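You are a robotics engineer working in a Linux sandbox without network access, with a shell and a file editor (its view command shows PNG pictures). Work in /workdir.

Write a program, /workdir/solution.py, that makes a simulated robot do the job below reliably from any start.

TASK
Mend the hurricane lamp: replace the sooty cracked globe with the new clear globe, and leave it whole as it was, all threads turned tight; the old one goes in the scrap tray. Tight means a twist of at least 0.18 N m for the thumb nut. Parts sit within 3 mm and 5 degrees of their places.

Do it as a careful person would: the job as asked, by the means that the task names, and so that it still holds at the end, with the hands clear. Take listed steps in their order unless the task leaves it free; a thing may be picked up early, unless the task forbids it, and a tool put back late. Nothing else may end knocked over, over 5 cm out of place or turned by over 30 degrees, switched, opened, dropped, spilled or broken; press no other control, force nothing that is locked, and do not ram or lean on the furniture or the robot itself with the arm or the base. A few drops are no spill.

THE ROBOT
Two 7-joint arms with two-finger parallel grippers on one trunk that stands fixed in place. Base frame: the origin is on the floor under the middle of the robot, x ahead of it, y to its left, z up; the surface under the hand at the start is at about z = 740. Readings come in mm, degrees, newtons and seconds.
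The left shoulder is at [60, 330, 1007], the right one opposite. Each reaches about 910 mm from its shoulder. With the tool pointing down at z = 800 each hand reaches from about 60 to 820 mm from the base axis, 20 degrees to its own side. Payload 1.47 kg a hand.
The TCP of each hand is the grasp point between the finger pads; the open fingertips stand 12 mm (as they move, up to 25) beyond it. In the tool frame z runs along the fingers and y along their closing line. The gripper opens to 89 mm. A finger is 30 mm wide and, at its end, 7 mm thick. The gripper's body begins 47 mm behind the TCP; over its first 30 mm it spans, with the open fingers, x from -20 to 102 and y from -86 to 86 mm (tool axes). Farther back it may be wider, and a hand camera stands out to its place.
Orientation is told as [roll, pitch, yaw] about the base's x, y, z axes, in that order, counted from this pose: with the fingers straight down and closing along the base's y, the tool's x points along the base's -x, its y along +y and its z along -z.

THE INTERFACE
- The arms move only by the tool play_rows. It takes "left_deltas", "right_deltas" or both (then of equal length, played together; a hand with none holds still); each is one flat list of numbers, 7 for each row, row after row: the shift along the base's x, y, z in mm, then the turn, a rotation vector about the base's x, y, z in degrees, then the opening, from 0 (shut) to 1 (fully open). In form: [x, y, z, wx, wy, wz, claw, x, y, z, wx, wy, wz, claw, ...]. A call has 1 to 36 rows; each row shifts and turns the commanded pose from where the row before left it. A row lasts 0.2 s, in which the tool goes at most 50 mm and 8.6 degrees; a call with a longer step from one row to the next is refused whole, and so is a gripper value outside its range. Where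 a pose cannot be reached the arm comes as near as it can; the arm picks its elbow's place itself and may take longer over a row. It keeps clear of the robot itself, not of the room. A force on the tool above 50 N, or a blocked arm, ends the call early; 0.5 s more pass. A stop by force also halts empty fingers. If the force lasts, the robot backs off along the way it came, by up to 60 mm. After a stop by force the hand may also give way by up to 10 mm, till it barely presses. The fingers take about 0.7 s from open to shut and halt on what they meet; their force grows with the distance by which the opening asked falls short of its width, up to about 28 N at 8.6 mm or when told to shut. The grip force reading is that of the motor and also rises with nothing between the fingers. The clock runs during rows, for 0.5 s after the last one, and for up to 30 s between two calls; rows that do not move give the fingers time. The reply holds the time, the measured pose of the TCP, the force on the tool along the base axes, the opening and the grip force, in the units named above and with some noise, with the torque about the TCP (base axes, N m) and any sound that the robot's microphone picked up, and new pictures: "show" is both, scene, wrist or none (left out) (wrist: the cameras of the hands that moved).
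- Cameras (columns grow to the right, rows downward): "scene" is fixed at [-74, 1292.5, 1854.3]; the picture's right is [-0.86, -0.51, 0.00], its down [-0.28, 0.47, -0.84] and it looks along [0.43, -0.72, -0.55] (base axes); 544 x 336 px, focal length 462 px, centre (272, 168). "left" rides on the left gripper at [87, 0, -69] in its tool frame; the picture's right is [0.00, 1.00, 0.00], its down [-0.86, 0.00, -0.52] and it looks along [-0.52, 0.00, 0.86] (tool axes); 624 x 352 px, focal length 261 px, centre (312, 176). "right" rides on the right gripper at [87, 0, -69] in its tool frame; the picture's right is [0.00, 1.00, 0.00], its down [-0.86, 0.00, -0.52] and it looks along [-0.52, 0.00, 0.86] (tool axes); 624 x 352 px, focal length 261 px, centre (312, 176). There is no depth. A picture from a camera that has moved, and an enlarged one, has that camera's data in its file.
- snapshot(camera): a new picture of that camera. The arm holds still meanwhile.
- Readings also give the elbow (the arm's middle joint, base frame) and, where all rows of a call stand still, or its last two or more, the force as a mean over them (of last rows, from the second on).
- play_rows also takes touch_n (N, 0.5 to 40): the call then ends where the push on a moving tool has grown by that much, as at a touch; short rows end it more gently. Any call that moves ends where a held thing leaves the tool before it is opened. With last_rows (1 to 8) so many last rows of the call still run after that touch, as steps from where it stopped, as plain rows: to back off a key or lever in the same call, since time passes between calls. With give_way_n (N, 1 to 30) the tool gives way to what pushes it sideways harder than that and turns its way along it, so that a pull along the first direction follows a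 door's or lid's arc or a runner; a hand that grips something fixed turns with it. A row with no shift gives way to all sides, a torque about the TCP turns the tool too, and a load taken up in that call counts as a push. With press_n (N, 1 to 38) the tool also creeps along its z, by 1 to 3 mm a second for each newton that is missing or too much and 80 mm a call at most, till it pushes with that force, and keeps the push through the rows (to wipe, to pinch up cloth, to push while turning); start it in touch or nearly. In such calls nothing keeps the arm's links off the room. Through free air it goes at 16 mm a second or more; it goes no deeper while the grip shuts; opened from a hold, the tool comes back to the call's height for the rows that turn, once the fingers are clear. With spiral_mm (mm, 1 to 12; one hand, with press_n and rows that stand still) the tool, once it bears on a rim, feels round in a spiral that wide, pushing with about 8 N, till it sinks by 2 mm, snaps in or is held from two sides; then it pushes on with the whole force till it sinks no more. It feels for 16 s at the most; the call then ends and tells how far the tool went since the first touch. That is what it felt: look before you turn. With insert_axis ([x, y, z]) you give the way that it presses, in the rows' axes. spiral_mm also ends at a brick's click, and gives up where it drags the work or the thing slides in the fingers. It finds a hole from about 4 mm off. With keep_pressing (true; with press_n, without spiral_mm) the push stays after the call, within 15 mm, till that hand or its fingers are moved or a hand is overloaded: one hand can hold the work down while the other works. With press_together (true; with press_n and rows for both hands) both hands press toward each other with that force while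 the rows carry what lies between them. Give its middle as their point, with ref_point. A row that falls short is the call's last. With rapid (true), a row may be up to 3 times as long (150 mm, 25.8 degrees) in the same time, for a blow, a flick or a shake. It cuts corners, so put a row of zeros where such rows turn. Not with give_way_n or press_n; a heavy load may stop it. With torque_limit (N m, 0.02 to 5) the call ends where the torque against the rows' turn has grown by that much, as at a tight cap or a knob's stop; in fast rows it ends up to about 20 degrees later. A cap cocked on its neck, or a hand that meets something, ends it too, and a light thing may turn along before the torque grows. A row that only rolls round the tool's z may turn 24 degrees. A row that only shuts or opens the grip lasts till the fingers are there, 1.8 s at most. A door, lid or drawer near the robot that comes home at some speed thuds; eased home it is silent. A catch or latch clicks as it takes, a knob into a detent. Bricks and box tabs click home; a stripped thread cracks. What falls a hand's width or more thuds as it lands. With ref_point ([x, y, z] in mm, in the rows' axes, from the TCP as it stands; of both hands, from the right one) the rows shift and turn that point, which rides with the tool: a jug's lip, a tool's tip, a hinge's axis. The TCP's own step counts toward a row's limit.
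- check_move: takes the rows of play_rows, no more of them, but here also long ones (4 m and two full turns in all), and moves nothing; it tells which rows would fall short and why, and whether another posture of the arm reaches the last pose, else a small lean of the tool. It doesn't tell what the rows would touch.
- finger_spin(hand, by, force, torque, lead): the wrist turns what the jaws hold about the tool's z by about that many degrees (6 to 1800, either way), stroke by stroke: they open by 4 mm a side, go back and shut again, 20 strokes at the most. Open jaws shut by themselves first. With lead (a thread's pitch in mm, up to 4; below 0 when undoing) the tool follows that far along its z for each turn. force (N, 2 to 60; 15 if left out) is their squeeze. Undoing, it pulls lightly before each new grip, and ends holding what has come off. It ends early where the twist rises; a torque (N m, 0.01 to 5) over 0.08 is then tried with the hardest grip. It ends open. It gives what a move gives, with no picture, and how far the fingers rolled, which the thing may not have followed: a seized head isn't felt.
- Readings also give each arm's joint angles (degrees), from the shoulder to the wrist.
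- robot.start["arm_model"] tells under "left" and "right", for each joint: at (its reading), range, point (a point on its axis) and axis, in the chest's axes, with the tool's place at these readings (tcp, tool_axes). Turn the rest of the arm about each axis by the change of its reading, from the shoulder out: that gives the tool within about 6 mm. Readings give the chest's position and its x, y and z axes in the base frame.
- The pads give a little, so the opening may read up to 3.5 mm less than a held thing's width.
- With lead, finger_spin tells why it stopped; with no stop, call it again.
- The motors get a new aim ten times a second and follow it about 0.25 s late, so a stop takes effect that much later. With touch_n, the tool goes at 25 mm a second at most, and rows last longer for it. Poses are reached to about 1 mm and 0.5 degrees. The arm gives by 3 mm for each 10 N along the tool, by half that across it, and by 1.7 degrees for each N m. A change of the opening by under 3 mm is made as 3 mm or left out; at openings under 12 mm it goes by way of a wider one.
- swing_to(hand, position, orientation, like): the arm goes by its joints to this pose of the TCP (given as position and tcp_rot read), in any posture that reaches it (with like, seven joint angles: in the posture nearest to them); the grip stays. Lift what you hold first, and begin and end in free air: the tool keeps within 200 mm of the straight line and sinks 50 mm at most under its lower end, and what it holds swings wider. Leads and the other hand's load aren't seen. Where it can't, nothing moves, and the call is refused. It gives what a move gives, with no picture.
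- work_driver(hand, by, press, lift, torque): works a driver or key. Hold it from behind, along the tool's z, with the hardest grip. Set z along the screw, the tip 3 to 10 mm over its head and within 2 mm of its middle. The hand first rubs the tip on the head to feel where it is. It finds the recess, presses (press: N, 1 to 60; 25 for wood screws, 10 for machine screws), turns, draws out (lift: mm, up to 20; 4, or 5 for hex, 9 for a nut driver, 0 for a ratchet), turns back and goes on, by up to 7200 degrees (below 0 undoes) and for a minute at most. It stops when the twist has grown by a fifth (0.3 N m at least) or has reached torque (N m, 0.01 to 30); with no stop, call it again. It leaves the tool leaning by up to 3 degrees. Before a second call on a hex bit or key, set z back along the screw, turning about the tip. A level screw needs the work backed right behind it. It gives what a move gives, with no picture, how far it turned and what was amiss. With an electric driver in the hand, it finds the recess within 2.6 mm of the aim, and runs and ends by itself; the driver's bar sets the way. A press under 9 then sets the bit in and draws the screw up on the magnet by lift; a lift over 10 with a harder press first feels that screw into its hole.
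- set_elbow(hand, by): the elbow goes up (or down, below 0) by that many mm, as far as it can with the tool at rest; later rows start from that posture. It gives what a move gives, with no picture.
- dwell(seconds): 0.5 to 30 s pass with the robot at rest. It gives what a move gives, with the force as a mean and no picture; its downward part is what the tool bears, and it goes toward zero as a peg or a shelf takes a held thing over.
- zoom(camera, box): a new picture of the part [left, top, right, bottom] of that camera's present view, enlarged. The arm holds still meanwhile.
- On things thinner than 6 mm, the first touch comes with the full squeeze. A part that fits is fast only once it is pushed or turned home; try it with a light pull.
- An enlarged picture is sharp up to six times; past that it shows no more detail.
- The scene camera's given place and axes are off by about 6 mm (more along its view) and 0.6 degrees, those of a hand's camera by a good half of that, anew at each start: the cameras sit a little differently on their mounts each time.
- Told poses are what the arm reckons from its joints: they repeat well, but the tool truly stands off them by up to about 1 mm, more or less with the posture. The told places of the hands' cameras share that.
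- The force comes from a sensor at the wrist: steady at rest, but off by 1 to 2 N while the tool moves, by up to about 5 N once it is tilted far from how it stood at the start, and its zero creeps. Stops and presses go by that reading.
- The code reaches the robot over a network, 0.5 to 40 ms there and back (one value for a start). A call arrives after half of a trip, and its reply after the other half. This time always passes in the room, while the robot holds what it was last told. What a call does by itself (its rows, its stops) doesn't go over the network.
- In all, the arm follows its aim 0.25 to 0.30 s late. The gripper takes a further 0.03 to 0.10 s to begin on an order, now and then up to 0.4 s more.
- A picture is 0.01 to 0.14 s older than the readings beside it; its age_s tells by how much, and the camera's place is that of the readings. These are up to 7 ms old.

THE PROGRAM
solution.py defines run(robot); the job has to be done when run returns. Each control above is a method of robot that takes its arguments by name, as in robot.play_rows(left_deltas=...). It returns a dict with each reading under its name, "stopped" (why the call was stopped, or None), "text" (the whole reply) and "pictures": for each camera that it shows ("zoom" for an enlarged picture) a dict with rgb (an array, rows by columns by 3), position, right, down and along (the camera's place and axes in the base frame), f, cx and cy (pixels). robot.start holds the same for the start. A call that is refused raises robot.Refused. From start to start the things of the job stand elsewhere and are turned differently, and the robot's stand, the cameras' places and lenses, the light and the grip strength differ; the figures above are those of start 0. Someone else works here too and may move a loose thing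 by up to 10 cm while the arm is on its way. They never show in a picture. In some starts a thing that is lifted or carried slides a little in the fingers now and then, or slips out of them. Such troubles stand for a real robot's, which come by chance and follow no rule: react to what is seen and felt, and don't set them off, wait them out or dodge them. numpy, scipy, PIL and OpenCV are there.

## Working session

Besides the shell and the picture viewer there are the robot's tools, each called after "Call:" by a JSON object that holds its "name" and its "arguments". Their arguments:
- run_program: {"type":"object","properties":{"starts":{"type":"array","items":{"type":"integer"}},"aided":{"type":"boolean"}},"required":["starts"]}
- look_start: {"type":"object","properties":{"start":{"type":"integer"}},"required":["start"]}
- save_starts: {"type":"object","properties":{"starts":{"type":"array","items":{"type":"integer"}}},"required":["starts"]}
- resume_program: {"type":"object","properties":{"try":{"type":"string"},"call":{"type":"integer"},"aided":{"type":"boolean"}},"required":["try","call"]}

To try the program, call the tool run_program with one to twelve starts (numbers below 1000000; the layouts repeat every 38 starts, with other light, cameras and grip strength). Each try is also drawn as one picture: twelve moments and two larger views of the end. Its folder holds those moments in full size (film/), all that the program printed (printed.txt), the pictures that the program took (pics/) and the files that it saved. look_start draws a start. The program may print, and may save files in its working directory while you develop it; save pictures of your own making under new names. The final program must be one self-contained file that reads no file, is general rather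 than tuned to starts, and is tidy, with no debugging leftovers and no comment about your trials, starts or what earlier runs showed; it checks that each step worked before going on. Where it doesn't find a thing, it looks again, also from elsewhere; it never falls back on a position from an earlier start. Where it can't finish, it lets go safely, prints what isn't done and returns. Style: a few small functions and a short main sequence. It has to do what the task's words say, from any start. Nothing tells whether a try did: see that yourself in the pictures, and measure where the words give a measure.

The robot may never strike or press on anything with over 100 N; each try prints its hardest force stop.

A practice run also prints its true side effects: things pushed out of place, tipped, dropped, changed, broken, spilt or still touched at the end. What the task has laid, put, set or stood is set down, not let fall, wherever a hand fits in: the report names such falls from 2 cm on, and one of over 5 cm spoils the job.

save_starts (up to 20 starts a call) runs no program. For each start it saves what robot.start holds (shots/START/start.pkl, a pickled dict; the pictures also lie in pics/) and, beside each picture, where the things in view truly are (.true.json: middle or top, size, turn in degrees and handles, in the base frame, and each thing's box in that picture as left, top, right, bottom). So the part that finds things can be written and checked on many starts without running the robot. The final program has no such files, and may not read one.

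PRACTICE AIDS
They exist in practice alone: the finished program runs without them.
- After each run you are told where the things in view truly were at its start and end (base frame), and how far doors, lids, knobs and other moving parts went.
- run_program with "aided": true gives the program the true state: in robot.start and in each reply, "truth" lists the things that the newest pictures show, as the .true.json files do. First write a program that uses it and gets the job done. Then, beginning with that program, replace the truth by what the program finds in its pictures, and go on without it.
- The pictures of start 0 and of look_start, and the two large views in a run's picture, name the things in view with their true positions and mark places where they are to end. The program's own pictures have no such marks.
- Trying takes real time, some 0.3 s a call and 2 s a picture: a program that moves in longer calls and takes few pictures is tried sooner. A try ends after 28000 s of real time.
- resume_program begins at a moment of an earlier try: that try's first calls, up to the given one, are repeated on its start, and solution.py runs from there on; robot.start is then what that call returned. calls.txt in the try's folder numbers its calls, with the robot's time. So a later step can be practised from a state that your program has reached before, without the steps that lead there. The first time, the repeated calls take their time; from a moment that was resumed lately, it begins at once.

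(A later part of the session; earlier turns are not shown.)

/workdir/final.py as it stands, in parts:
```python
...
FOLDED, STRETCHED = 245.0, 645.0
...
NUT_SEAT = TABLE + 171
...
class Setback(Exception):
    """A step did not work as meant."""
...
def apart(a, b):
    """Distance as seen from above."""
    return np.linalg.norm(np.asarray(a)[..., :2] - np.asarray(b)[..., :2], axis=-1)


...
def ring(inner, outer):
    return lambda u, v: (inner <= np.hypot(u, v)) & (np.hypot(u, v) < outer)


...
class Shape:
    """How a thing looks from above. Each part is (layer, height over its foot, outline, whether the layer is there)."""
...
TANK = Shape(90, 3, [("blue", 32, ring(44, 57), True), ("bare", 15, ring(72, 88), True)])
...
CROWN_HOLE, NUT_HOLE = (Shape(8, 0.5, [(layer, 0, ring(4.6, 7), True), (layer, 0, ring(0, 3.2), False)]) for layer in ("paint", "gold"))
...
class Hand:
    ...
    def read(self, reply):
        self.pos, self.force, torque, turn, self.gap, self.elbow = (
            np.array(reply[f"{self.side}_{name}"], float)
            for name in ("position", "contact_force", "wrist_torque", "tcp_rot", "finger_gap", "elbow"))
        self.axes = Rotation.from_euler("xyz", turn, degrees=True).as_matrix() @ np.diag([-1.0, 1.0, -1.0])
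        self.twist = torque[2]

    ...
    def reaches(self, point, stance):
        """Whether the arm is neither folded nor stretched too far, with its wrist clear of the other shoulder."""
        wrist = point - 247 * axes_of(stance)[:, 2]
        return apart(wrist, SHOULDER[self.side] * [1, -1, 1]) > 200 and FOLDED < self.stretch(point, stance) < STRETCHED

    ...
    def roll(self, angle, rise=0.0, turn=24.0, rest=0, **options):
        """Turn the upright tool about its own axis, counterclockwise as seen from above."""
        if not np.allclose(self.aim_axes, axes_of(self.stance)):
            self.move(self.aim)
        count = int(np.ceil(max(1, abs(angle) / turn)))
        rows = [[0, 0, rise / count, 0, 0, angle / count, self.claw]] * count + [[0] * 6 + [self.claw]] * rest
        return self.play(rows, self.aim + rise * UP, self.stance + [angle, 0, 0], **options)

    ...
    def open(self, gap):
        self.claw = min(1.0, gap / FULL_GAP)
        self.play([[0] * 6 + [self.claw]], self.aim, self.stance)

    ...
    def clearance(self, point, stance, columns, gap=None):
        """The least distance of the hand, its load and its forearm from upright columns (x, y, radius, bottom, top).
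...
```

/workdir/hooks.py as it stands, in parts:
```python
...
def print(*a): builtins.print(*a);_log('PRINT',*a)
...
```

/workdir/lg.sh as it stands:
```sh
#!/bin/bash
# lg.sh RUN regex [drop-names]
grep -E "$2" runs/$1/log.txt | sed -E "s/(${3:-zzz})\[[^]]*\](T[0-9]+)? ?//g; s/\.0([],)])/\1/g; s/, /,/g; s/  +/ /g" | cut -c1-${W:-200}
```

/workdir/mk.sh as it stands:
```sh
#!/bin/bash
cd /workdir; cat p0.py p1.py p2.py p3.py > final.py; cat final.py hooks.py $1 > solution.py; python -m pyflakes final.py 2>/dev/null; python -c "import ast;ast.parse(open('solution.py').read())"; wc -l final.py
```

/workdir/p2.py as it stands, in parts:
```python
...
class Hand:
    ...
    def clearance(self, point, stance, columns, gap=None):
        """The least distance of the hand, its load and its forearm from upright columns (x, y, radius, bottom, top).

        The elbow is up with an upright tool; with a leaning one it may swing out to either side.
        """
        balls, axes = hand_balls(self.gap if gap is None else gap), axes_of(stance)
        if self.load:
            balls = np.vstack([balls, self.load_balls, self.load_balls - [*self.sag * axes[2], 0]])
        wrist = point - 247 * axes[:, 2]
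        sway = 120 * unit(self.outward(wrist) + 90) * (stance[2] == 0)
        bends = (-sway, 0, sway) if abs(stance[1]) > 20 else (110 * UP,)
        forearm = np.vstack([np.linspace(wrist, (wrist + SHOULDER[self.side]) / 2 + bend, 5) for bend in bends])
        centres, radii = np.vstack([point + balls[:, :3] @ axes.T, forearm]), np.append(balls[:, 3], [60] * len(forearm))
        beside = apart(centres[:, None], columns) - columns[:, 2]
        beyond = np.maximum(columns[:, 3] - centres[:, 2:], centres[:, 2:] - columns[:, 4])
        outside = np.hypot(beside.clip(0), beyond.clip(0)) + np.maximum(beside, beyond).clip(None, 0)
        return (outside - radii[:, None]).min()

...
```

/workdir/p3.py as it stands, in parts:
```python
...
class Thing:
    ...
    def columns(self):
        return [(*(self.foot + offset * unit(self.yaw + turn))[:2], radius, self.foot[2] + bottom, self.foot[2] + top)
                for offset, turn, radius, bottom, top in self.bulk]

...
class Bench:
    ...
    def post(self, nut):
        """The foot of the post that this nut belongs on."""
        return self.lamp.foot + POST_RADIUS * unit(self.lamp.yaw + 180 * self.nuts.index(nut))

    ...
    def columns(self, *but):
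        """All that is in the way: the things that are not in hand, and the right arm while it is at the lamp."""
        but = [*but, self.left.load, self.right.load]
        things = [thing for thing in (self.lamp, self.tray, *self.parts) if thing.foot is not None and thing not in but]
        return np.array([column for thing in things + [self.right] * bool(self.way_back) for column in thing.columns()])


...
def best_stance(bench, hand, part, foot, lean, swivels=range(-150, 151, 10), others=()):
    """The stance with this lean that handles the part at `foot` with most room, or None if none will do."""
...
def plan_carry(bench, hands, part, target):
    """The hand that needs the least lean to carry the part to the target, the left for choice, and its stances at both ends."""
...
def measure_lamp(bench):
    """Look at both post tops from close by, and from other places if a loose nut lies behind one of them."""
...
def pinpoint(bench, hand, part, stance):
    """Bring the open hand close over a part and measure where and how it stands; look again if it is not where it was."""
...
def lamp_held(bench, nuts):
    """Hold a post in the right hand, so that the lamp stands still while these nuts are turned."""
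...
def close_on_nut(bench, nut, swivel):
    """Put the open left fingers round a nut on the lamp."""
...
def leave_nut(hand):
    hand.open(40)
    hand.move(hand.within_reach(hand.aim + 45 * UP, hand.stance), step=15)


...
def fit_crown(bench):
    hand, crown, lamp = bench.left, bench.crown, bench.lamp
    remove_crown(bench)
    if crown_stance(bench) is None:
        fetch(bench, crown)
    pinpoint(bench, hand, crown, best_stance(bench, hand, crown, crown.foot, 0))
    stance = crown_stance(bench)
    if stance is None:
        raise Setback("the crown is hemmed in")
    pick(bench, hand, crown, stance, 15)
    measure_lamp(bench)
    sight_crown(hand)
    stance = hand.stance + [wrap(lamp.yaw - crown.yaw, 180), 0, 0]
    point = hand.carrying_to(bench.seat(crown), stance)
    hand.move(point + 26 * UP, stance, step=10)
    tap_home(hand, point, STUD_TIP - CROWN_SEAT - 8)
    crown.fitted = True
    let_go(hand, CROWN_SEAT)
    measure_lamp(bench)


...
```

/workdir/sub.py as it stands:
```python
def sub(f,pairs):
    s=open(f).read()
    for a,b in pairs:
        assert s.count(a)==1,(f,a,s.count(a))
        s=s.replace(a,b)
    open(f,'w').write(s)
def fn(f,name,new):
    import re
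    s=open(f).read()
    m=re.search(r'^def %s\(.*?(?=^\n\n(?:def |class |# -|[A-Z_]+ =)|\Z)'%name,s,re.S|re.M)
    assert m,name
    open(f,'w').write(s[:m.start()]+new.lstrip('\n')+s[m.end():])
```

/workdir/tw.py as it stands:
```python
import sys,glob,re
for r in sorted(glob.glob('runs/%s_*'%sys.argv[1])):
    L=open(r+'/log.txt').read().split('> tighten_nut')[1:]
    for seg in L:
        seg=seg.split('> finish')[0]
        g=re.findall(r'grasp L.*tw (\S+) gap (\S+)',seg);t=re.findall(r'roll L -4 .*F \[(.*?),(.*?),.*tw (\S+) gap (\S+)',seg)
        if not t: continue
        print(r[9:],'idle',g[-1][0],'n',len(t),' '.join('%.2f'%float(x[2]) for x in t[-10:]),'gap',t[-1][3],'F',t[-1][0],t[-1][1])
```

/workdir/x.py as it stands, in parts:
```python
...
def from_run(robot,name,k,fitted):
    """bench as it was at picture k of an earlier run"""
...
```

Call:
{"name": "run_program", "arguments": {"starts": [182,183,184,185,186,187,188,189,190,191,192,193], "aided": true}}

```text
start 182: the program ran to its end; ended at 968 s after 597 calls; force stops 0; side effects: none; picture: runs/063_start182/film.png
truly, at the start (base frame, mm): lamp tank middle [654.0, 287.0, 831.0], turned -96.0 degrees; clear globe middle [510.0, 26.0, 795.0], turned -105.0 degrees; lamp crown middle [654.0, 287.0, 934.0], turned -96.0 degrees; thumb nut middle [660.0, 354.0, 918.0], turned -96.0 degrees; thumb nut middle [647.0, 219.0, 918.0], turned -96.0 degrees; sooty cracked globe middle [654.0, 287.0, 851.0], turned -96.0 degrees; scrap tray top [731.0, 23.0, 744.0], turned -83.0 degrees
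truly, at the end (base frame, mm): lamp tank middle [656.0, 283.0, 831.0], turned -100.0 degrees; clear globe middle [657.0, 284.0, 851.0], turned -130.0 degrees; lamp crown middle [656.0, 283.0, 934.0], turned -100.0 degrees; thumb nut middle [668.0, 350.0, 918.0], turned 44.0 degrees; thumb nut middle [645.0, 216.0, 918.0], turned 33.0 degrees; sooty cracked globe middle [730.0, 21.0, 799.0], turned -55.0 degrees
fit new globe: the new globe is not where it was
The lamp is mended.

start 183: the program ran to its end; ended at 954 s after 615 calls; force stops 0; side effects: none; picture: runs/063_start183/film.png
truly, at the start (base frame, mm): lamp tank middle [597.0, 44.0, 831.0], turned -96.0 degrees; clear globe middle [378.0, -46.0, 795.0], turned 136.0 degrees; lamp crown middle [597.0, 44.0, 934.0], turned -96.0 degrees; thumb nut middle [604.0, 112.0, 918.0], turned -96.0 degrees; thumb nut middle [590.0, -24.0, 918.0], turned -96.0 degrees; sooty cracked globe middle [597.0, 44.0, 851.0], turned -96.0 degrees; scrap tray top [623.0, -166.0, 744.0], turned -70.0 degrees
truly, at the end (base frame, mm): lamp tank middle [598.0, 45.0, 831.0], turned -101.0 degrees; clear globe middle [599.0, 44.0, 851.0], turned 122.0 degrees; lamp crown middle [599.0, 45.0, 934.0], turned -101.0 degrees; thumb nut middle [611.0, 112.0, 918.0], turned 180.0 degrees; thumb nut middle [585.0, -22.0, 918.0], turned 55.0 degrees; sooty cracked globe middle [626.0, -170.0, 799.0], turned -123.0 degrees; scrap tray top [623.0, -166.0, 744.0], turned -70.0 degrees; perch ring middle [565.0, 420.0, 746.0], turned -90.0 degrees; feeder dish middle [555.0, 660.0, 800.0], turned -90.0 degrees
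remove nut: the thumb nut slipped out of the fingers
The lamp is mended.

start 184: the program ran to its end; ended at 906 s after 580 calls; force stops 0; side effects: none; picture: runs/063_start184/film.png
truly, at the start (base frame, mm): lamp tank middle [559.0, 273.0, 831.0], turned -85.0 degrees; clear globe middle [606.0, 121.0, 795.0], turned -77.0 degrees; lamp crown middle [559.0, 273.0, 934.0], turned -85.0 degrees; thumb nut middle [553.0, 341.0, 918.0], turned -85.0 degrees; thumb nut middle [565.0, 205.0, 918.0], turned -85.0 degrees; sooty cracked globe middle [559.0, 273.0, 851.0], turned -85.0 degrees; scrap tray top [794.0, 56.0, 744.0], turned -103.0 degrees
truly, at the end (base frame, mm): lamp tank middle [561.0, 280.0, 831.0], turned -88.0 degrees; clear globe middle [562.0, 280.0, 851.0], turned -105.0 degrees; lamp crown middle [561.0, 280.0, 934.0], turned -88.0 degrees; thumb nut middle [559.0, 347.0, 918.0], turned 34.0 degrees; thumb nut middle [563.0, 212.0, 918.0], turned 22.0 degrees; sooty cracked globe middle [796.0, 56.0, 799.0], turned -49.0 degrees
The lamp is mended.

start 185: the program ran to its end; ended at 925 s after 582 calls; force stops 0; side effects: none; picture: runs/063_start185/film.png
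truly, at the start (base frame, mm): lamp tank middle [647.0, 290.0, 831.0], turned -52.0 degrees; clear globe middle [421.0, 67.0, 795.0], turned 79.0 degrees; lamp crown middle [647.0, 290.0, 934.0], turned -52.0 degrees; thumb nut middle [605.0, 343.0, 918.0], turned -52.0 degrees; thumb nut middle [689.0, 236.0, 918.0], turned -52.0 degrees; sooty cracked globe middle [647.0, 290.0, 851.0], turned -52.0 degrees; scrap tray top [654.0, 25.0, 744.0], turned -1.0 degrees
truly, at the end (base frame, mm): lamp tank middle [645.0, 285.0, 831.0], turned -54.0 degrees; clear globe middle [646.0, 285.0, 851.0], turned 107.0 degrees; lamp crown middle [645.0, 285.0, 934.0], turned -54.0 degrees; thumb nut middle [605.0, 340.0, 918.0], turned 96.0 degrees; thumb nut middle [685.0, 230.0, 918.0], turned 80.0 degrees; sooty cracked globe middle [654.0, 38.0, 799.0], turned -72.0 degrees; perch ring middle [565.0, 620.0, 746.0], turned -90.0 degrees
The lamp is mended.

start 186: the program ran to its end; ended at 908 s after 582 calls; force stops 0; side effects: none; picture: runs/063_start186/film.png
truly, at the start (base frame, mm): lamp tank middle [417.0, 201.0, 831.0], turned -44.0 degrees; clear globe middle [383.0, 39.0, 795.0], turned -93.0 degrees; lamp crown middle [417.0, 201.0, 934.0], turned -44.0 degrees; thumb nut middle [368.0, 248.0, 918.0], turned -44.0 degrees; thumb nut middle [466.0, 154.0, 918.0], turned -44.0 degrees; sooty cracked globe middle [417.0, 201.0, 851.0], turned -44.0 degrees; scrap tray top [604.0, -49.0, 744.0], turned -74.0 degrees; scrap tray middle [604.0, -49.0, 752.0], turned -74.0 degrees
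truly, at the end (base frame, mm): lamp tank middle [407.0, 200.0, 831.0], turned -41.0 degrees; clear globe middle [407.0, 200.0, 851.0], turned -73.0 degrees; lamp crown middle [407.0, 200.0, 934.0], turned -41.0 degrees; thumb nut middle [356.0, 244.0, 918.0], turned 59.0 degrees; thumb nut middle [459.0, 155.0, 918.0], turned 111.0 degrees; sooty cracked globe middle [603.0, -49.0, 799.0], turned -53.0 degrees; scrap tray top [604.0, -49.0, 744.0], turned -74.0 degrees
start nut: the thumb nut is not where it was
The lamp is mended.

start 187: the program ran to its end; ended at 903 s after 588 calls; force stops 0; side effects: none; picture: runs/063_start187/film.png
truly, at the start (base frame, mm): lamp tank middle [543.0, 188.0, 831.0], turned -53.0 degrees; clear globe middle [416.0, -38.0, 795.0], turned -11.0 degrees; lamp crown middle [543.0, 188.0, 934.0], turned -53.0 degrees; thumb nut middle [501.0, 242.0, 918.0], turned -53.0 degrees; thumb nut middle [584.0, 134.0, 918.0], turned -53.0 degrees; sooty cracked globe middle [543.0, 188.0, 851.0], turned -53.0 degrees; scrap tray top [658.0, -76.0, 744.0], turned -50.0 degrees; scrap tray middle [658.0, -76.0, 752.0], turned -50.0 degrees
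truly, at the end (base frame, mm): lamp tank middle [552.0, 196.0, 831.0], turned -47.0 degrees; clear globe middle [552.0, 196.0, 851.0], turned 16.0 degrees; lamp crown middle [552.0, 196.0, 934.0], turned -47.0 degrees; thumb nut middle [506.0, 246.0, 918.0], turned 86.0 degrees; thumb nut middle [598.0, 146.0, 918.0], turned 62.0 degrees; sooty cracked globe middle [659.0, -76.0, 799.0], turned -63.0 degrees; scrap tray top [658.0, -76.0, 744.0], turned -50.0 degrees
The lamp is mended.

start 188: the program ran to its end; ended at 880 s after 563 calls; force stops 0; side effects: none; picture: runs/063_start188/film.png
truly, at the start (base frame, mm): lamp tank middle [611.0, 227.0, 831.0], turned -135.0 degrees; clear globe middle [545.0, -8.0, 795.0], turned -21.0 degrees; lamp crown middle [611.0, 227.0, 934.0], turned -135.0 degrees; thumb nut middle [659.0, 275.0, 918.0], turned -135.0 degrees; thumb nut middle [563.0, 179.0, 918.0], turned -135.0 degrees; sooty cracked globe middle [611.0, 227.0, 851.0], turned -135.0 degrees; scrap tray top [696.0, -58.0, 744.0], turned -87.0 degrees
truly, at the end (base frame, mm): lamp tank middle [616.0, 226.0, 831.0], turned -136.0 degrees; clear globe middle [617.0, 227.0, 851.0], turned 18.0 degrees; lamp crown middle [616.0, 226.0, 934.0], turned -136.0 degrees; thumb nut middle [665.0, 273.0, 918.0], turned 30.0 degrees; thumb nut middle [567.0, 179.0, 918.0], turned 1.0 degrees; sooty cracked globe middle [697.0, -58.0, 799.0], turned 178.0 degrees; perch ring middle [615.0, 570.0, 746.0], turned -90.0 degrees
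The lamp is mended.

start 189: the program ran to its end; ended at 997 s after 611 calls; force stops 0; side effects: none; picture: runs/063_start189/film.png
truly, at the start (base frame, mm): lamp tank middle [673.0, 292.0, 831.0], turned -73.0 degrees; clear globe middle [693.0, 134.0, 795.0], turned -5.0 degrees; lamp crown middle [673.0, 292.0, 934.0], turned -73.0 degrees; thumb nut middle [654.0, 357.0, 918.0], turned -73.0 degrees; thumb nut middle [693.0, 227.0, 918.0], turned -73.0 degrees; sooty cracked globe middle [673.0, 292.0, 851.0], turned -73.0 degrees; scrap tray top [741.0, -6.0, 744.0], turned -88.0 degrees
truly, at the end (base frame, mm): lamp tank middle [685.0, 290.0, 831.0], turned -79.0 degrees; clear globe middle [686.0, 290.0, 851.0], turned -8.0 degrees; lamp crown middle [685.0, 290.0, 934.0], turned -79.0 degrees; thumb nut middle [672.0, 357.0, 918.0], turned 41.0 degrees; thumb nut middle [699.0, 224.0, 918.0], turned 82.0 degrees; sooty cracked globe middle [743.0, -5.0, 799.0], turned -53.0 degrees; scrap tray top [741.0, -6.0, 744.0], turned -88.0 degrees
start nut: a thumb nut has slid in the fingers
The lamp is mended.

start 190: the program ran to its end; ended at 897 s after 567 calls; force stops 0; side effects: none; picture: runs/063_start190/film.png
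truly, at the start (base frame, mm): lamp tank middle [490.0, 167.0, 831.0], turned -62.0 degrees; clear globe middle [505.0, 8.0, 795.0], turned -102.0 degrees; lamp crown middle [490.0, 167.0, 934.0], turned -62.0 degrees; thumb nut middle [458.0, 227.0, 918.0], turned -62.0 degrees; thumb nut middle [521.0, 107.0, 918.0], turned -62.0 degrees; sooty cracked globe middle [490.0, 167.0, 851.0], turned -62.0 degrees; scrap tray top [722.0, -61.0, 744.0], turned -85.0 degrees
truly, at the end (base frame, mm): lamp tank middle [486.0, 168.0, 831.0], turned -60.0 degrees; clear globe middle [487.0, 168.0, 851.0], turned -88.0 degrees; lamp crown middle [486.0, 169.0, 934.0], turned -60.0 degrees; thumb nut middle [452.0, 227.0, 918.0], turned 74.0 degrees; thumb nut middle [520.0, 110.0, 918.0], turned 70.0 degrees; sooty cracked globe middle [719.0, -63.0, 799.0], turned -53.0 degrees; scrap tray top [722.0, -61.0, 744.0], turned -85.0 degrees; perch ring middle [615.0, 520.0, 746.0], turned -90.0 degrees
The lamp is mended.

start 191: the program ran to its end; ended at 976 s after 589 calls; force stops 0; side effects: none; picture: runs/063_start191/film.png
truly, at the start (base frame, mm): lamp tank middle [596.0, 248.0, 831.0], turned -40.0 degrees; clear globe middle [415.0, 76.0, 795.0], turned 170.0 degrees; lamp crown middle [596.0, 248.0, 934.0], turned -40.0 degrees; thumb nut middle [544.0, 292.0, 918.0], turned -40.0 degrees; thumb nut middle [647.0, 204.0, 918.0], turned -40.0 degrees; sooty cracked globe middle [596.0, 248.0, 851.0], turned -40.0 degrees; scrap tray top [684.0, -8.0, 744.0], turned 163.0 degrees; scrap tray middle [684.0, -8.0, 752.0], turned 163.0 degrees
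truly, at the end (base frame, mm): lamp tank middle [602.0, 248.0, 831.0], turned -36.0 degrees; clear globe middle [602.0, 249.0, 851.0], turned -165.0 degrees; lamp crown middle [602.0, 248.0, 934.0], turned -36.0 degrees; thumb nut middle [548.0, 289.0, 918.0], turned 59.0 degrees; thumb nut middle [657.0, 208.0, 918.0], turned 89.0 degrees; sooty cracked globe middle [685.0, -8.0, 799.0], turned -55.0 degrees; scrap tray top [684.0, -8.0, 744.0], turned 163.0 degrees; perch ring middle [615.0, 520.0, 746.0], turned -90.0 degrees
start nut: the thumb nut is not where it was
The lamp is mended.

start 192: the program ran to its end; ended at 937 s after 611 calls; force stops 0; side effects: none; picture: runs/063_start192/film.png
truly, at the start (base frame, mm): lamp tank middle [584.0, 201.0, 831.0], turned -71.0 degrees; clear globe middle [544.0, -197.0, 795.0], turned 33.0 degrees; lamp crown middle [584.0, 201.0, 934.0], turned -71.0 degrees; thumb nut middle [562.0, 265.0, 918.0], turned -71.0 degrees; thumb nut middle [607.0, 136.0, 918.0], turned -71.0 degrees; sooty cracked globe middle [584.0, 201.0, 851.0], turned -71.0 degrees; scrap tray top [522.0, -14.0, 744.0], turned -103.0 degrees
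truly, at the end (base frame, mm): lamp tank middle [580.0, 202.0, 831.0], turned -69.0 degrees; clear globe middle [581.0, 202.0, 851.0], turned 41.0 degrees; lamp crown middle [580.0, 202.0, 934.0], turned -69.0 degrees; thumb nut middle [556.0, 265.0, 918.0], turned 115.0 degrees; thumb nut middle [604.0, 138.0, 918.0], turned 73.0 degrees; sooty cracked globe middle [522.0, -15.0, 799.0], turned -81.0 degrees; scrap tray top [522.0, -14.0, 744.0], turned -103.0 degrees; perch ring middle [565.0, 470.0, 746.0], turned -90.0 degrees
start nut: the thumb nut is not where it was
The lamp is mended.

start 193: the program ran to its end; ended at 906 s after 591 calls; force stops 0; side effects: none; picture: runs/063_start193/film.png
truly, at the start (base frame, mm): lamp tank middle [513.0, 157.0, 831.0], turned -129.0 degrees; clear globe middle [378.0, -26.0, 795.0], turned 63.0 degrees; lamp crown middle [513.0, 157.0, 934.0], turned -129.0 degrees; thumb nut middle [556.0, 210.0, 918.0], turned -129.0 degrees; thumb nut middle [469.0, 105.0, 918.0], turned -129.0 degrees; sooty cracked globe middle [513.0, 157.0, 851.0], turned -129.0 degrees; scrap tray top [603.0, -135.0, 744.0], turned -148.0 degrees; scrap tray middle [603.0, -135.0, 752.0], turned -148.0 degrees
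truly, at the end (base frame, mm): lamp tank middle [512.0, 155.0, 831.0], turned -135.0 degrees; clear globe middle [510.0, 154.0, 851.0], turned 108.0 degrees; lamp crown middle [512.0, 155.0, 934.0], turned -135.0 degrees; thumb nut middle [560.0, 203.0, 918.0], turned 27.0 degrees; thumb nut middle [463.0, 107.0, 918.0], turned -63.0 degrees; sooty cracked globe middle [603.0, -137.0, 799.0], turned 172.0 degrees; scrap tray top [603.0, -135.0, 744.0], turned -148.0 degrees; perch ring middle [565.0, 470.0, 746.0], turned -90.0 degrees; feeder dish middle [555.0, 710.0, 800.0], turned -90.0 degrees
The lamp is mended.
```

```bash
cd /workdir; cat exp.py; cat e1.py | head -20; tail -2 runs/063_start183/calls.txt; tail -2 runs/063_start193/calls.txt; W=200 ./lg.sh 063_start183 'PIC' zzz | tail -2;  W=200 ./lg.sh 063_start193 'PIC' zzz | tail -2; python tw.py 063
```

```text
# ---- experiment harness
def revive(robot):
    r=robot.snapshot(camera='scene')
    pics={s:robot.snapshot(camera=s)['pictures'][s] for s in('left','right')}
    st=dict(robot.start);st.update(robot.dwell(seconds=0.5));st['pictures']=pics
    class P:
        start=st
        def __getattr__(s,n): return getattr(robot,n)
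    b=Bench(P())
    for h in(b.left,b.right):
        z=h.axes[:,2];x=h.axes[:,0]
        if z[2]<-0.999:
            hd=bearing(x);J=st[h.side+'_joint angles'];o=h.outward(h.pos)
            h.stance=np.array([o+wrap(hd-o),0,0.])
        else:
            e=Rotation.from_matrix(h.axes@np.diag([1.,-1,-1])).as_euler('ZYZ',degrees=True)
            h.stance=np.array([wrap(e[0]+180),e[1],wrap(e[2]+180)])
        h.claw=min(1,float(h.gap)/FULL_GAP)
    return b,r
def T(robot,cam='scene'):
    o={}
    for t in robot.snapshot(camera=cam)['truth']: o.setdefault(t['name'],[]).append((np.array(t.get('centre',t.get('top')),float),t['yaw']))
    return o
def know(b,robot):
    t=T(robot);c,y=t['lamp tank'][0]
    for p in b.parts: p.fitted=p is not b.old
    b.place_lamp(c,y);
    if 'sooty cracked globe' in t: b.old.foot=at(t['sooty cracked globe'][0][0],TRAY_FLOOR);b.tray.foot=at(b.old.foot,TABLE)
    return t
def experiment(f):
    def run(robot):
        try: f(robot)
        except Exception: _log(traceback.format_exc());raise
        finally: pickle.dump(_SH,open('shots.pkl','wb'))
    return run
def setup(robot,mount,lamp,fitted,places):
    b,_=revive(robot);b.left.mount=np.array(mount)
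    P=dict(crown=b.crown,old=b.old,new=b.new,n0=b.nuts[0],n1=b.nuts[1],tray=b.tray)
    for k,p in P.items(): p.fitted=k in fitted
    b.place_lamp(lamp[:2],lamp[2]);b.lamp.yaw=lamp[2];b.place_lamp(lamp[:2],lamp[2])
    for k,v in places.items():
        P[k].foot=at(v,TRAY_FLOOR if k=='old' else TABLE);P[k].yaw=v[2] if len(v)>2 else 0
        if k[0]=='n' and k!='new': P[k].undone=6
    return b
def from_run(robot,name,k,fitted):
    """bench as it was at picture k of an earlier run"""
    S=pickle.load(open('/workdir/runs/%s/shots.pkl'%name,'rb'));Tr={}
    for s in S[:k+1]:
        if s['truth'] and not s['zoom']:
            n={}
            for t in s['truth']: n.setdefault(t['name'],[]).append([*t.get('centre',t.get('top'))[:2],t['yaw']])
            if len(n.get('thumb nut',[]))<2: n.pop('thumb nut',0)
            Tr.update(n)
    pl=dict(crown=Tr['lamp crown'][0],old=Tr['sooty cracked globe'][0],new=Tr['clear globe'][0],n0=Tr['thumb nut'][0],n1=Tr['thumb nut'][1],tray=Tr['scrap tray'][0])
    b=setup(robot,S[-1]['mount'],Tr['lamp tank'][0],fitted,{k:v for k,v in pl.items() if k not in fitted})
    for s in S[:4]:
        s['pic']['rgb']=cv2.imdecode(s['pic']['rgb'],1);h=Hand.__new__(Hand);h.gap,h.pos,h.axes,h.gain,h.mount=s['gap'],s['pos'],s['axes'],s['gain'],S[-1]['mount'];b.first_views.append(h.view(s['pic']))
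    b.views=b.first_views;b.left.gain=S[k]['gain']
    return b

@experiment
def run(robot):
    key=round(robot.start['time_s'],1);name,k=min(RUNS.items(),key=lambda e:abs(e[0]-key))[1]
    b=from_run(robot,name,k,['old']);h=b.left;h.open(60)
    def drop(g):
        h.load=None;h.claw=1;robot.play_rows(left_deltas=[0,0,0,0,0,0,1.0]);h.read(robot.dwell(seconds=3));g.lost=True
    _,st,en=plan_carry(b,[h],b.old,b.old.foot)
    pinpoint(b,h,b.old,st);pick(b,h,b.old,st,70)
    g=gate(b,h,st,b.tray.foot);h.move(h.aim+0.62*(g-h.aim),step=15);drop(b.old)
    survey(b);take_stock(b)
    if not persist(b,scrap_old_globe): return
    _,st,en=plan_carry(b,[h],b.new,b.seat(b.new))
    pinpoint(b,h,b.new,st);pick(b,h,b.new,st,12)
    g=gate(b,h,en,b.new.foot);travel(b,h,g,en);h.move(g+0.35*(h.carrying_to(b.seat(b.new)+70*UP,en)-g));drop(b.new)
    survey(b);take_stock(b)
    print(persist(b,fit_new_globe))
RUNS={364.4: ('040_start114', 23), 370.2: ('040_start118', 23), 379.0: ('040_start123', 23), 375.1: ('038_start99', 25), 362.9: ('038_start100', 23), 376.6: ('040_start124', 25)}
614 953.4 s play_rows
615 954.1 s swing_to
590 905.7 s play_rows
591 906.4 s swing_to
 948.1 PIC 79 call 611 snapshot tank[598,45,831,-101] clear[599,44,851,122] crown[599,45,934,-101] nut[611,112,918,180] nut[585,-22,918,55] sooty[626,-170,799,-123] tray[623,-166,752,-70]
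 948.1 PIC 80 call 612 zoom 
 901.4 PIC 74 call 587 snapshot tank[512,155,831,-135] clear[510,154,851,108] crown[512,155,934,-135] nut[560,203,918,27] nut[463,107,918,-63] sooty[603,-137,799,172] tray[603,-135,752,-148]
 901.4 PIC 75 call 588 zoom 
start182 idle 0.01 n 13 0.12 0.12 0.06 0.02 -0.04 0.23 0.22 0.31 0.33 0.43 gap 23.9 F 3.6  -0.5
start182 idle -0.01 n 13 0.12 0.06 -0.04 0.09 0.17 0.25 0.25 0.33 0.34 0.37 gap 23.9 F 0.4  0.6
start183 idle 0.03 n 19 0.13 0.18 0.07 0.05 -0.05 0.21 0.39 0.39 0.48 0.38 gap 24.3 F 1.4  -3.8
start183 idle 0.01 n 13 0.13 0.09 0.04 0.04 -0.03 0.25 0.21 0.27 0.34 0.42 gap 23.9 F -1.6  -2.6
start184 idle 0.01 n 15 0.17 0.14 0.09 -0.01 0.16 0.33 0.33 0.39 0.40 0.51 gap 23.9 F 0.4  -1.1
start184 idle 0 n 17 0.15 0.12 0.10 0.05 -0.07 0.30 0.43 0.39 0.39 0.33 gap 24.5 F 1.6  -2.1
start185 idle 0 n 12 0.09 0.06 0.03 0.09 0.19 0.24 0.23 0.34 0.39 0.43 gap 24.0 F -2.9  -0.2
start185 idle 0.01 n 11 0.13 0.08 0.09 0.02 0.02 0.20 0.16 0.18 0.30 0.28 gap 23.5 F -0.5  -0.7
start186 idle -0.01 n 13 0.07 -0.01 0.07 0.15 0.15 0.30 0.31 0.31 0.40 0.46 gap 24.0 F 1.3  -3.3
start186 idle 0 n 8 0.09 0.10 0.17 0.25 0.22 0.40 0.23 0.22 gap 25.2 F 0.2  0.6
start187 idle 0.04 n 15 0.14 0.11 0.09 0.01 0.04 0.20 0.28 0.36 0.37 0.43 gap 24.0 F -2.7  -1.4
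start187 idle 0.02 n 11 0.09 0.05 0.05 -0.06 0.16 0.21 0.28 0.24 0.38 0.43 gap 24.0 F 0.6  1.6
start188 idle 0 n 15 0.10 0.10 0.05 0.01 0.09 0.21 0.27 0.35 0.45 0.37 gap 24.2 F 1.3  -1.3
start188 idle 0 n 8 0.07 0.09 0.16 0.19 0.26 0.26 0.35 0.38 gap 24.2 F -1.9  1.7
start189 idle 0.03 n 12 0.11 0.09 0.05 0.03 0.16 0.23 0.33 0.27 0.32 0.30 gap 23.7 F -1.7  0.7
start189 idle 0.02 n 14 0.17 0.12 0.08 0.02 0.17 0.23 0.32 0.33 0.30 0.39 gap 24.1 F 2.1  -0.7
start190 idle -0.01 n 11 0.07 0.05 0.02 -0.04 0.12 0.22 0.15 0.22 0.32 0.34 gap 23.9 F -0.3  -0.8
start190 idle -0.02 n 13 -0.03 0.09 0.13 0.13 0.13 0.25 0.35 0.42 0.43 0.45 gap 23.9 F 2.2  1.1
start191 idle 0 n 10 -0.05 0.07 0.07 0.15 0.18 0.22 0.22 0.26 0.31 0.41 gap 24.0 F -2.0  -1.9
start191 idle 0.02 n 8 0.11 0.11 0.18 0.20 0.36 0.31 0.43 0.28 gap 24.0 F 3.4  1.0
start192 idle -0.01 n 12 0.00 -0.05 0.07 0.13 0.11 0.19 0.21 0.33 0.33 0.36 gap 23.9 F 0.0  -4.4
start192 idle 0.06 n 8 0.07 0.11 0.14 0.20 0.35 0.24 0.26 0.32 gap 25.2 F 0.0  -1.5
start193 idle 0 n 13 0.05 0.03 -0.02 0.07 0.13 0.22 0.25 0.31 0.36 0.48 gap 24.0 F 1.0  -1.4
start193 idle 0 n 10 -0.05 0.06 0.14 0.16 0.16 0.21 0.22 0.23 0.34 0.37 gap 24.0 F -0.7  0.1
```

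```bash
cd /workdir; cat > e2.py <<'E'

@experiment
def run(robot):
    name,k={954:('063_start183',79),906:('063_start193',74)}[round(robot.start['time_s'])]
    b=from_run(robot,name,k,['crown','new','n0','n1']);h=b.left;h.open(40)
    for nut in b.nuts:
        measure_lamp(b)
        with lamp_held(b,[nut]):
            close_on_nut(b,nut,0);t=[]
            for i in range(22):
                h.roll(3,rest=2);t.append(h.twist-h.idle_twist)
            builtins.print('undo',' '.join('%.2f'%x for x in t))
            leave_nut(h)
E
cat exp.py e2.py > x.py; ./mk.sh x.py
```

```text
1456 final.py
```

Call:
{"name": "resume_program", "arguments": {"try": "063_start183", "call": 615, "aided": true}}

```text
start 183: the program ran to its end; ended at 1125 s after 118 calls; force stops 0; side effects: none; picture: runs/064_start183/film.png
truly, at the start (base frame, mm): lamp tank middle [597.0, 44.0, 831.0], turned -96.0 degrees; clear globe middle [378.0, -46.0, 795.0], turned 136.0 degrees; lamp crown middle [597.0, 44.0, 934.0], turned -96.0 degrees; thumb nut middle [604.0, 112.0, 918.0], turned -96.0 degrees; thumb nut middle [590.0, -24.0, 918.0], turned -96.0 degrees; sooty cracked globe middle [597.0, 44.0, 851.0], turned -96.0 degrees; scrap tray top [623.0, -166.0, 744.0], turned -70.0 degrees
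truly, at the end (base frame, mm): lamp tank middle [599.0, 47.0, 831.0], turned -101.0 degrees; clear globe middle [600.0, 48.0, 851.0], turned 121.0 degrees; lamp crown middle [599.0, 47.0, 934.0], turned -101.0 degrees; thumb nut middle [612.0, 114.0, 919.0], turned -115.0 degrees; thumb nut middle [586.0, -19.0, 918.0], turned 98.0 degrees; sooty cracked globe middle [626.0, -170.0, 799.0], turned -123.0 degrees; scrap tray top [623.0, -166.0, 744.0], turned -70.0 degrees; perch ring middle [565.0, 420.0, 746.0], turned -90.0 degrees; feeder dish middle [555.0, 660.0, 800.0], turned -90.0 degrees
undo -0.18 -0.09 -0.03 0.01 -0.01 0.07 -0.12 -0.18 -0.20 -0.19 -0.25 -0.10 -0.08 0.00 0.02 0.07 -0.03 0.07 0.05 0.03 -0.02 0.03
undo -0.34 -0.23 -0.17 -0.26 -0.21 -0.14 -0.13 -0.09 -0.07 -0.07 -0.04 -0.04 -0.05 -0.04 -0.02 -0.01 0.00 -0.03 -0.01 -0.01 -0.03 0.00
```

Call:
{"name": "resume_program", "arguments": {"try": "063_start193", "call": 591, "aided": true}}

```text
start 193: the program ran to its end; ended at 1067 s after 120 calls; force stops 0; side effects: none; picture: runs/065_start193/film.png
truly, at the start (base frame, mm): lamp tank middle [513.0, 157.0, 831.0], turned -129.0 degrees; clear globe middle [378.0, -26.0, 795.0], turned 63.0 degrees; lamp crown middle [513.0, 157.0, 934.0], turned -129.0 degrees; thumb nut middle [556.0, 210.0, 918.0], turned -129.0 degrees; thumb nut middle [469.0, 105.0, 918.0], turned -129.0 degrees; sooty cracked globe middle [513.0, 157.0, 851.0], turned -129.0 degrees; scrap tray top [603.0, -135.0, 744.0], turned -148.0 degrees; scrap tray middle [603.0, -135.0, 752.0], turned -148.0 degrees
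truly, at the end (base frame, mm): lamp tank middle [511.0, 155.0, 831.0], turned -134.0 degrees; clear globe middle [510.0, 155.0, 851.0], turned 109.0 degrees; lamp crown middle [511.0, 155.0, 934.0], turned -134.0 degrees; thumb nut middle [558.0, 204.0, 918.0], turned 73.0 degrees; thumb nut middle [463.0, 107.0, 918.0], turned -31.0 degrees; sooty cracked globe middle [603.0, -137.0, 799.0], turned 172.0 degrees; scrap tray top [603.0, -135.0, 744.0], turned -148.0 degrees; perch ring middle [565.0, 470.0, 746.0], turned -90.0 degrees
undo -0.21 -0.22 -0.16 -0.10 -0.11 -0.09 -0.06 -0.04 -0.02 0.00 0.11 -0.24 -0.21 -0.19 -0.15 -0.07 -0.09 -0.07 -0.05 -0.04 -0.03 -0.03
undo -0.16 -0.12 -0.04 -0.02 0.01 -0.04 -0.20 -0.13 -0.29 -0.25 -0.14 -0.15 -0.04 -0.07 -0.05 -0.06 -0.01 0.04 0.02 -0.05 -0.01 -0.03
```

```bash
cd /workdir; ./mk.sh; grep -ho "heard[^]']*" runs/0[3-6]*/log.txt | sort | uniq -c; python -m pyflakes final.py; awk 'length>135' final.py | wc -l; awk '{print length}' final.py | sort -n | tail -3; python - <<'E'
import ast,re
src=open('final.py').read();t=ast.parse(src)
names=[n.name for n in ast.walk(t) if isinstance(n,(ast.FunctionDef,ast.ClassDef))]+[x.id for n in t.body if isinstance(n,ast.Assign) for g in n.targets for x in ast.walk(g) if isinstance(x,ast.Name)]
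print([n for n in names if len(re.findall(r'\b'+n+r'\b',src))<2])
L=sorted(((n.end_lineno-n.lineno+1,n.name) for n in ast.walk(t) if isinstance(n,ast.FunctionDef)),reverse=True);print(len(L),L[:10])
for k in ['seen','light','brass','blue','blue light','paint','gold','bare','white','glass','lit glass','soot','lit soot']: print(k,src.count('"%s"'%k),end='; ')
E
grep -nE "open\(['\"]|pickle|truth|import" final.py
```

```text
1456 final.py
      2 heard: crash
      6 heard: thud
2
135
136
136
[]
129 [(33, 'lamp_held'), (33, 'calibrate'), (29, 'search'), (26, 'play'), (25, 'stand_up'), (25, 'fit_new_globe'), (24, 'travel'), (24, 'start_nut'), (24, 'pinpoint'), (21, '__init__')]
seen 5; light 7; brass 9; blue 8; blue light 2; paint 2; gold 7; bare 3; white 3; glass 2; lit glass 2; soot 2; lit soot 2; 5:from collections import namedtuple
6:from contextlib import contextmanager, suppress
7:from itertools import product
9:import cv2
10:import numpy as np
11:from scipy import ndimage
12:from scipy.optimize import least_squares
13:from scipy.spatial.transform import Rotation
python3.13: No module named pyflakes
```

```bash
cd /workdir; python - <<'E'
from sub import *
sub('p3.py',[('''        return np.array([column for thing in things + [self.right] * bool(self.way_back) for column in thing.columns()])
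''','''        things += [self.right] if self.way_back else []
        return np.reshape([column for thing in things for column in thing.columns()], (-1, 5))
'''),
('''    pinpoint(bench, hand, crown, best_stance(bench, hand, crown, crown.foot, 0))
''','''    pinpoint(bench, hand, crown, plan_carry(bench, [hand], crown, crown.foot)[1])
''')])
sub('p2.py',[('return (outside - radii[:, None]).min()','return (outside - radii[:, None]).min(initial=STRETCHED)')])
E
cat > e3.py <<'E'

_find=TANK.find;_n=[0]
def _tf(*a):
    _n[0]+=1;r=_find(*a)
    return (r[0],r[1],0.0) if _n[0]<3 else r
TANK.find=_tf
def turn_nut(*a,**k): raise Setback('forced')
E
./mk.sh e3.py; awk 'length>130 {print FILENAME": "FNR": "$0}' p?.py | cut -c1-170
```

```text
1457 final.py
p1.py: 139: CROWN_HOLE, NUT_HOLE = (Shape(8, 0.5, [(layer, 0, ring(4.6, 7), True), (layer, 0, ring(0, 3.2), False)]) for layer in ("paint", "gold"))
p3.py: 461:     best = min(points, key=lambda p: (not hand.reaches(p, stance), apart(p, toward) - 30 * min(hand.clearance(p, stance, columns), 12)))
p3.py: 486:     left_hand = [(*bench.post(nut)[:2], radius, NUT_SEAT + bottom, 1500) for nut in nuts for radius, bottom in ((42, 0), (110, 70))]
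p3.py: 777:     """The hand, starting point, stance and stroke with which shut fingertips push a fallen globe lengthwise to where there is room."""
p3.py: 779:     for lean, hand, (turn, behind) in product((0, -10, 10, -20, 20, -30, 30, 45), (bench.left, bench.right), ((0, 88), (180, 108))):
```

Call:
{"name": "run_program", "arguments": {"starts": [5], "aided": true}}

```text
start 5: the program ran to its end; ended at 723 s after 442 calls; force stops 0; side effects: none; picture: runs/066_start5/film.png
truly, at the start (base frame, mm): lamp tank middle [613.0, 201.0, 831.0], turned -35.0 degrees; clear globe middle [600.0, -53.0, 795.0], turned -53.0 degrees; lamp crown middle [613.0, 201.0, 934.0], turned -35.0 degrees; thumb nut middle [557.0, 240.0, 918.0], turned -35.0 degrees; thumb nut middle [669.0, 162.0, 918.0], turned -35.0 degrees; sooty cracked globe middle [613.0, 201.0, 851.0], turned -35.0 degrees; scrap tray top [835.0, -129.0, 744.0], turned -87.0 degrees
truly, at the end (base frame, mm): lamp tank middle [616.0, 196.0, 831.0], turned -32.0 degrees; clear globe middle [600.0, -53.0, 795.0], turned -53.0 degrees; lamp crown middle [616.0, 196.0, 934.0], turned -32.0 degrees; thumb nut middle [559.0, 232.0, 918.0], turned -32.0 degrees; thumb nut middle [674.0, 160.0, 918.0], turned -32.0 degrees; sooty cracked globe middle [616.0, 197.0, 851.0], turned -32.0 degrees; scrap tray top [835.0, -129.0, 744.0], turned -87.0 degrees
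get bearings: the lamp is not in sight
get bearings: the lamp is not in sight
remove nut: forced
remove nut: forced
remove nut: forced
remove nut: forced
remove nut: forced
remove nut: forced
remove nut: forced
remove nut: forced
remove nut: forced
Not done: remove nut, remove nut, remove crown, scrap old globe, fit new globe, fit crown, start nut, start nut, tighten nut, tighten nut, finish
```

```bash
cd /workdir; python - <<'E'
from sub import *
sub('p1.py',[('''CROWN_HOLE, NUT_HOLE = (Shape(8, 0.5, [(layer, 0, ring(4.6, 7), True), (layer, 0, ring(0, 3.2), False)]) for layer in ("paint", "gold"))
''','''CROWN_HOLE, NUT_HOLE = (Shape(8, 0.5, [(layer, 0, ring(4.6, 7), True), (layer, 0, ring(0, 3.2), False)])
                        for layer in ("paint", "gold"))
''')])
sub('p3.py',[('''    best = min(points, key=lambda p: (not hand.reaches(p, stance), apart(p, toward) - 30 * min(hand.clearance(p, stance, columns), 12)))
''','''    points = [point for point in points if hand.reaches(point, stance)] or points
    best = min(points, key=lambda p: apart(p, toward) - 30 * min(hand.clearance(p, stance, columns), 12))
'''),
('''    left_hand = [(*bench.post(nut)[:2], radius, NUT_SEAT + bottom, 1500) for nut in nuts for radius, bottom in ((42, 0), (110, 70))]
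''','''    left_hand = [(*bench.post(nut)[:2], radius, NUT_SEAT + bottom, 1500)
                 for nut in nuts for radius, bottom in ((42, 0), (110, 70))]
'''),
('''"""The hand, starting point, stance and stroke with which shut fingertips push a fallen globe lengthwise to where there is room."""''','''"""The hand, starting point, stance and stroke with which shut fingertips push a fallen globe lengthwise into the open."""'''),
('''    for lean, hand, (turn, behind) in product((0, -10, 10, -20, 20, -30, 30, 45), (bench.left, bench.right), ((0, 88), (180, 108))):
''','''    leans, ends = (0, -10, 10, -20, 20, -30, 30, 45), ((0, 88), (180, 108))
    for lean, hand, (turn, behind) in product(leans, (bench.left, bench.right), ends):
''')])
E
./mk.sh; for i in 0 1 2 3; do cp p$i.py p${i}_v7.py; done; cp final.py solution.py; md5sum solution.py; export OMP_NUM_THREADS=1; ND=1 timeout 300 python mock.py '[0]'
```

```text
1461 final.py
31ad25fcce5c5f0b50249718faecc215  solution.py
0 of 38 with notes; 0 fail
```

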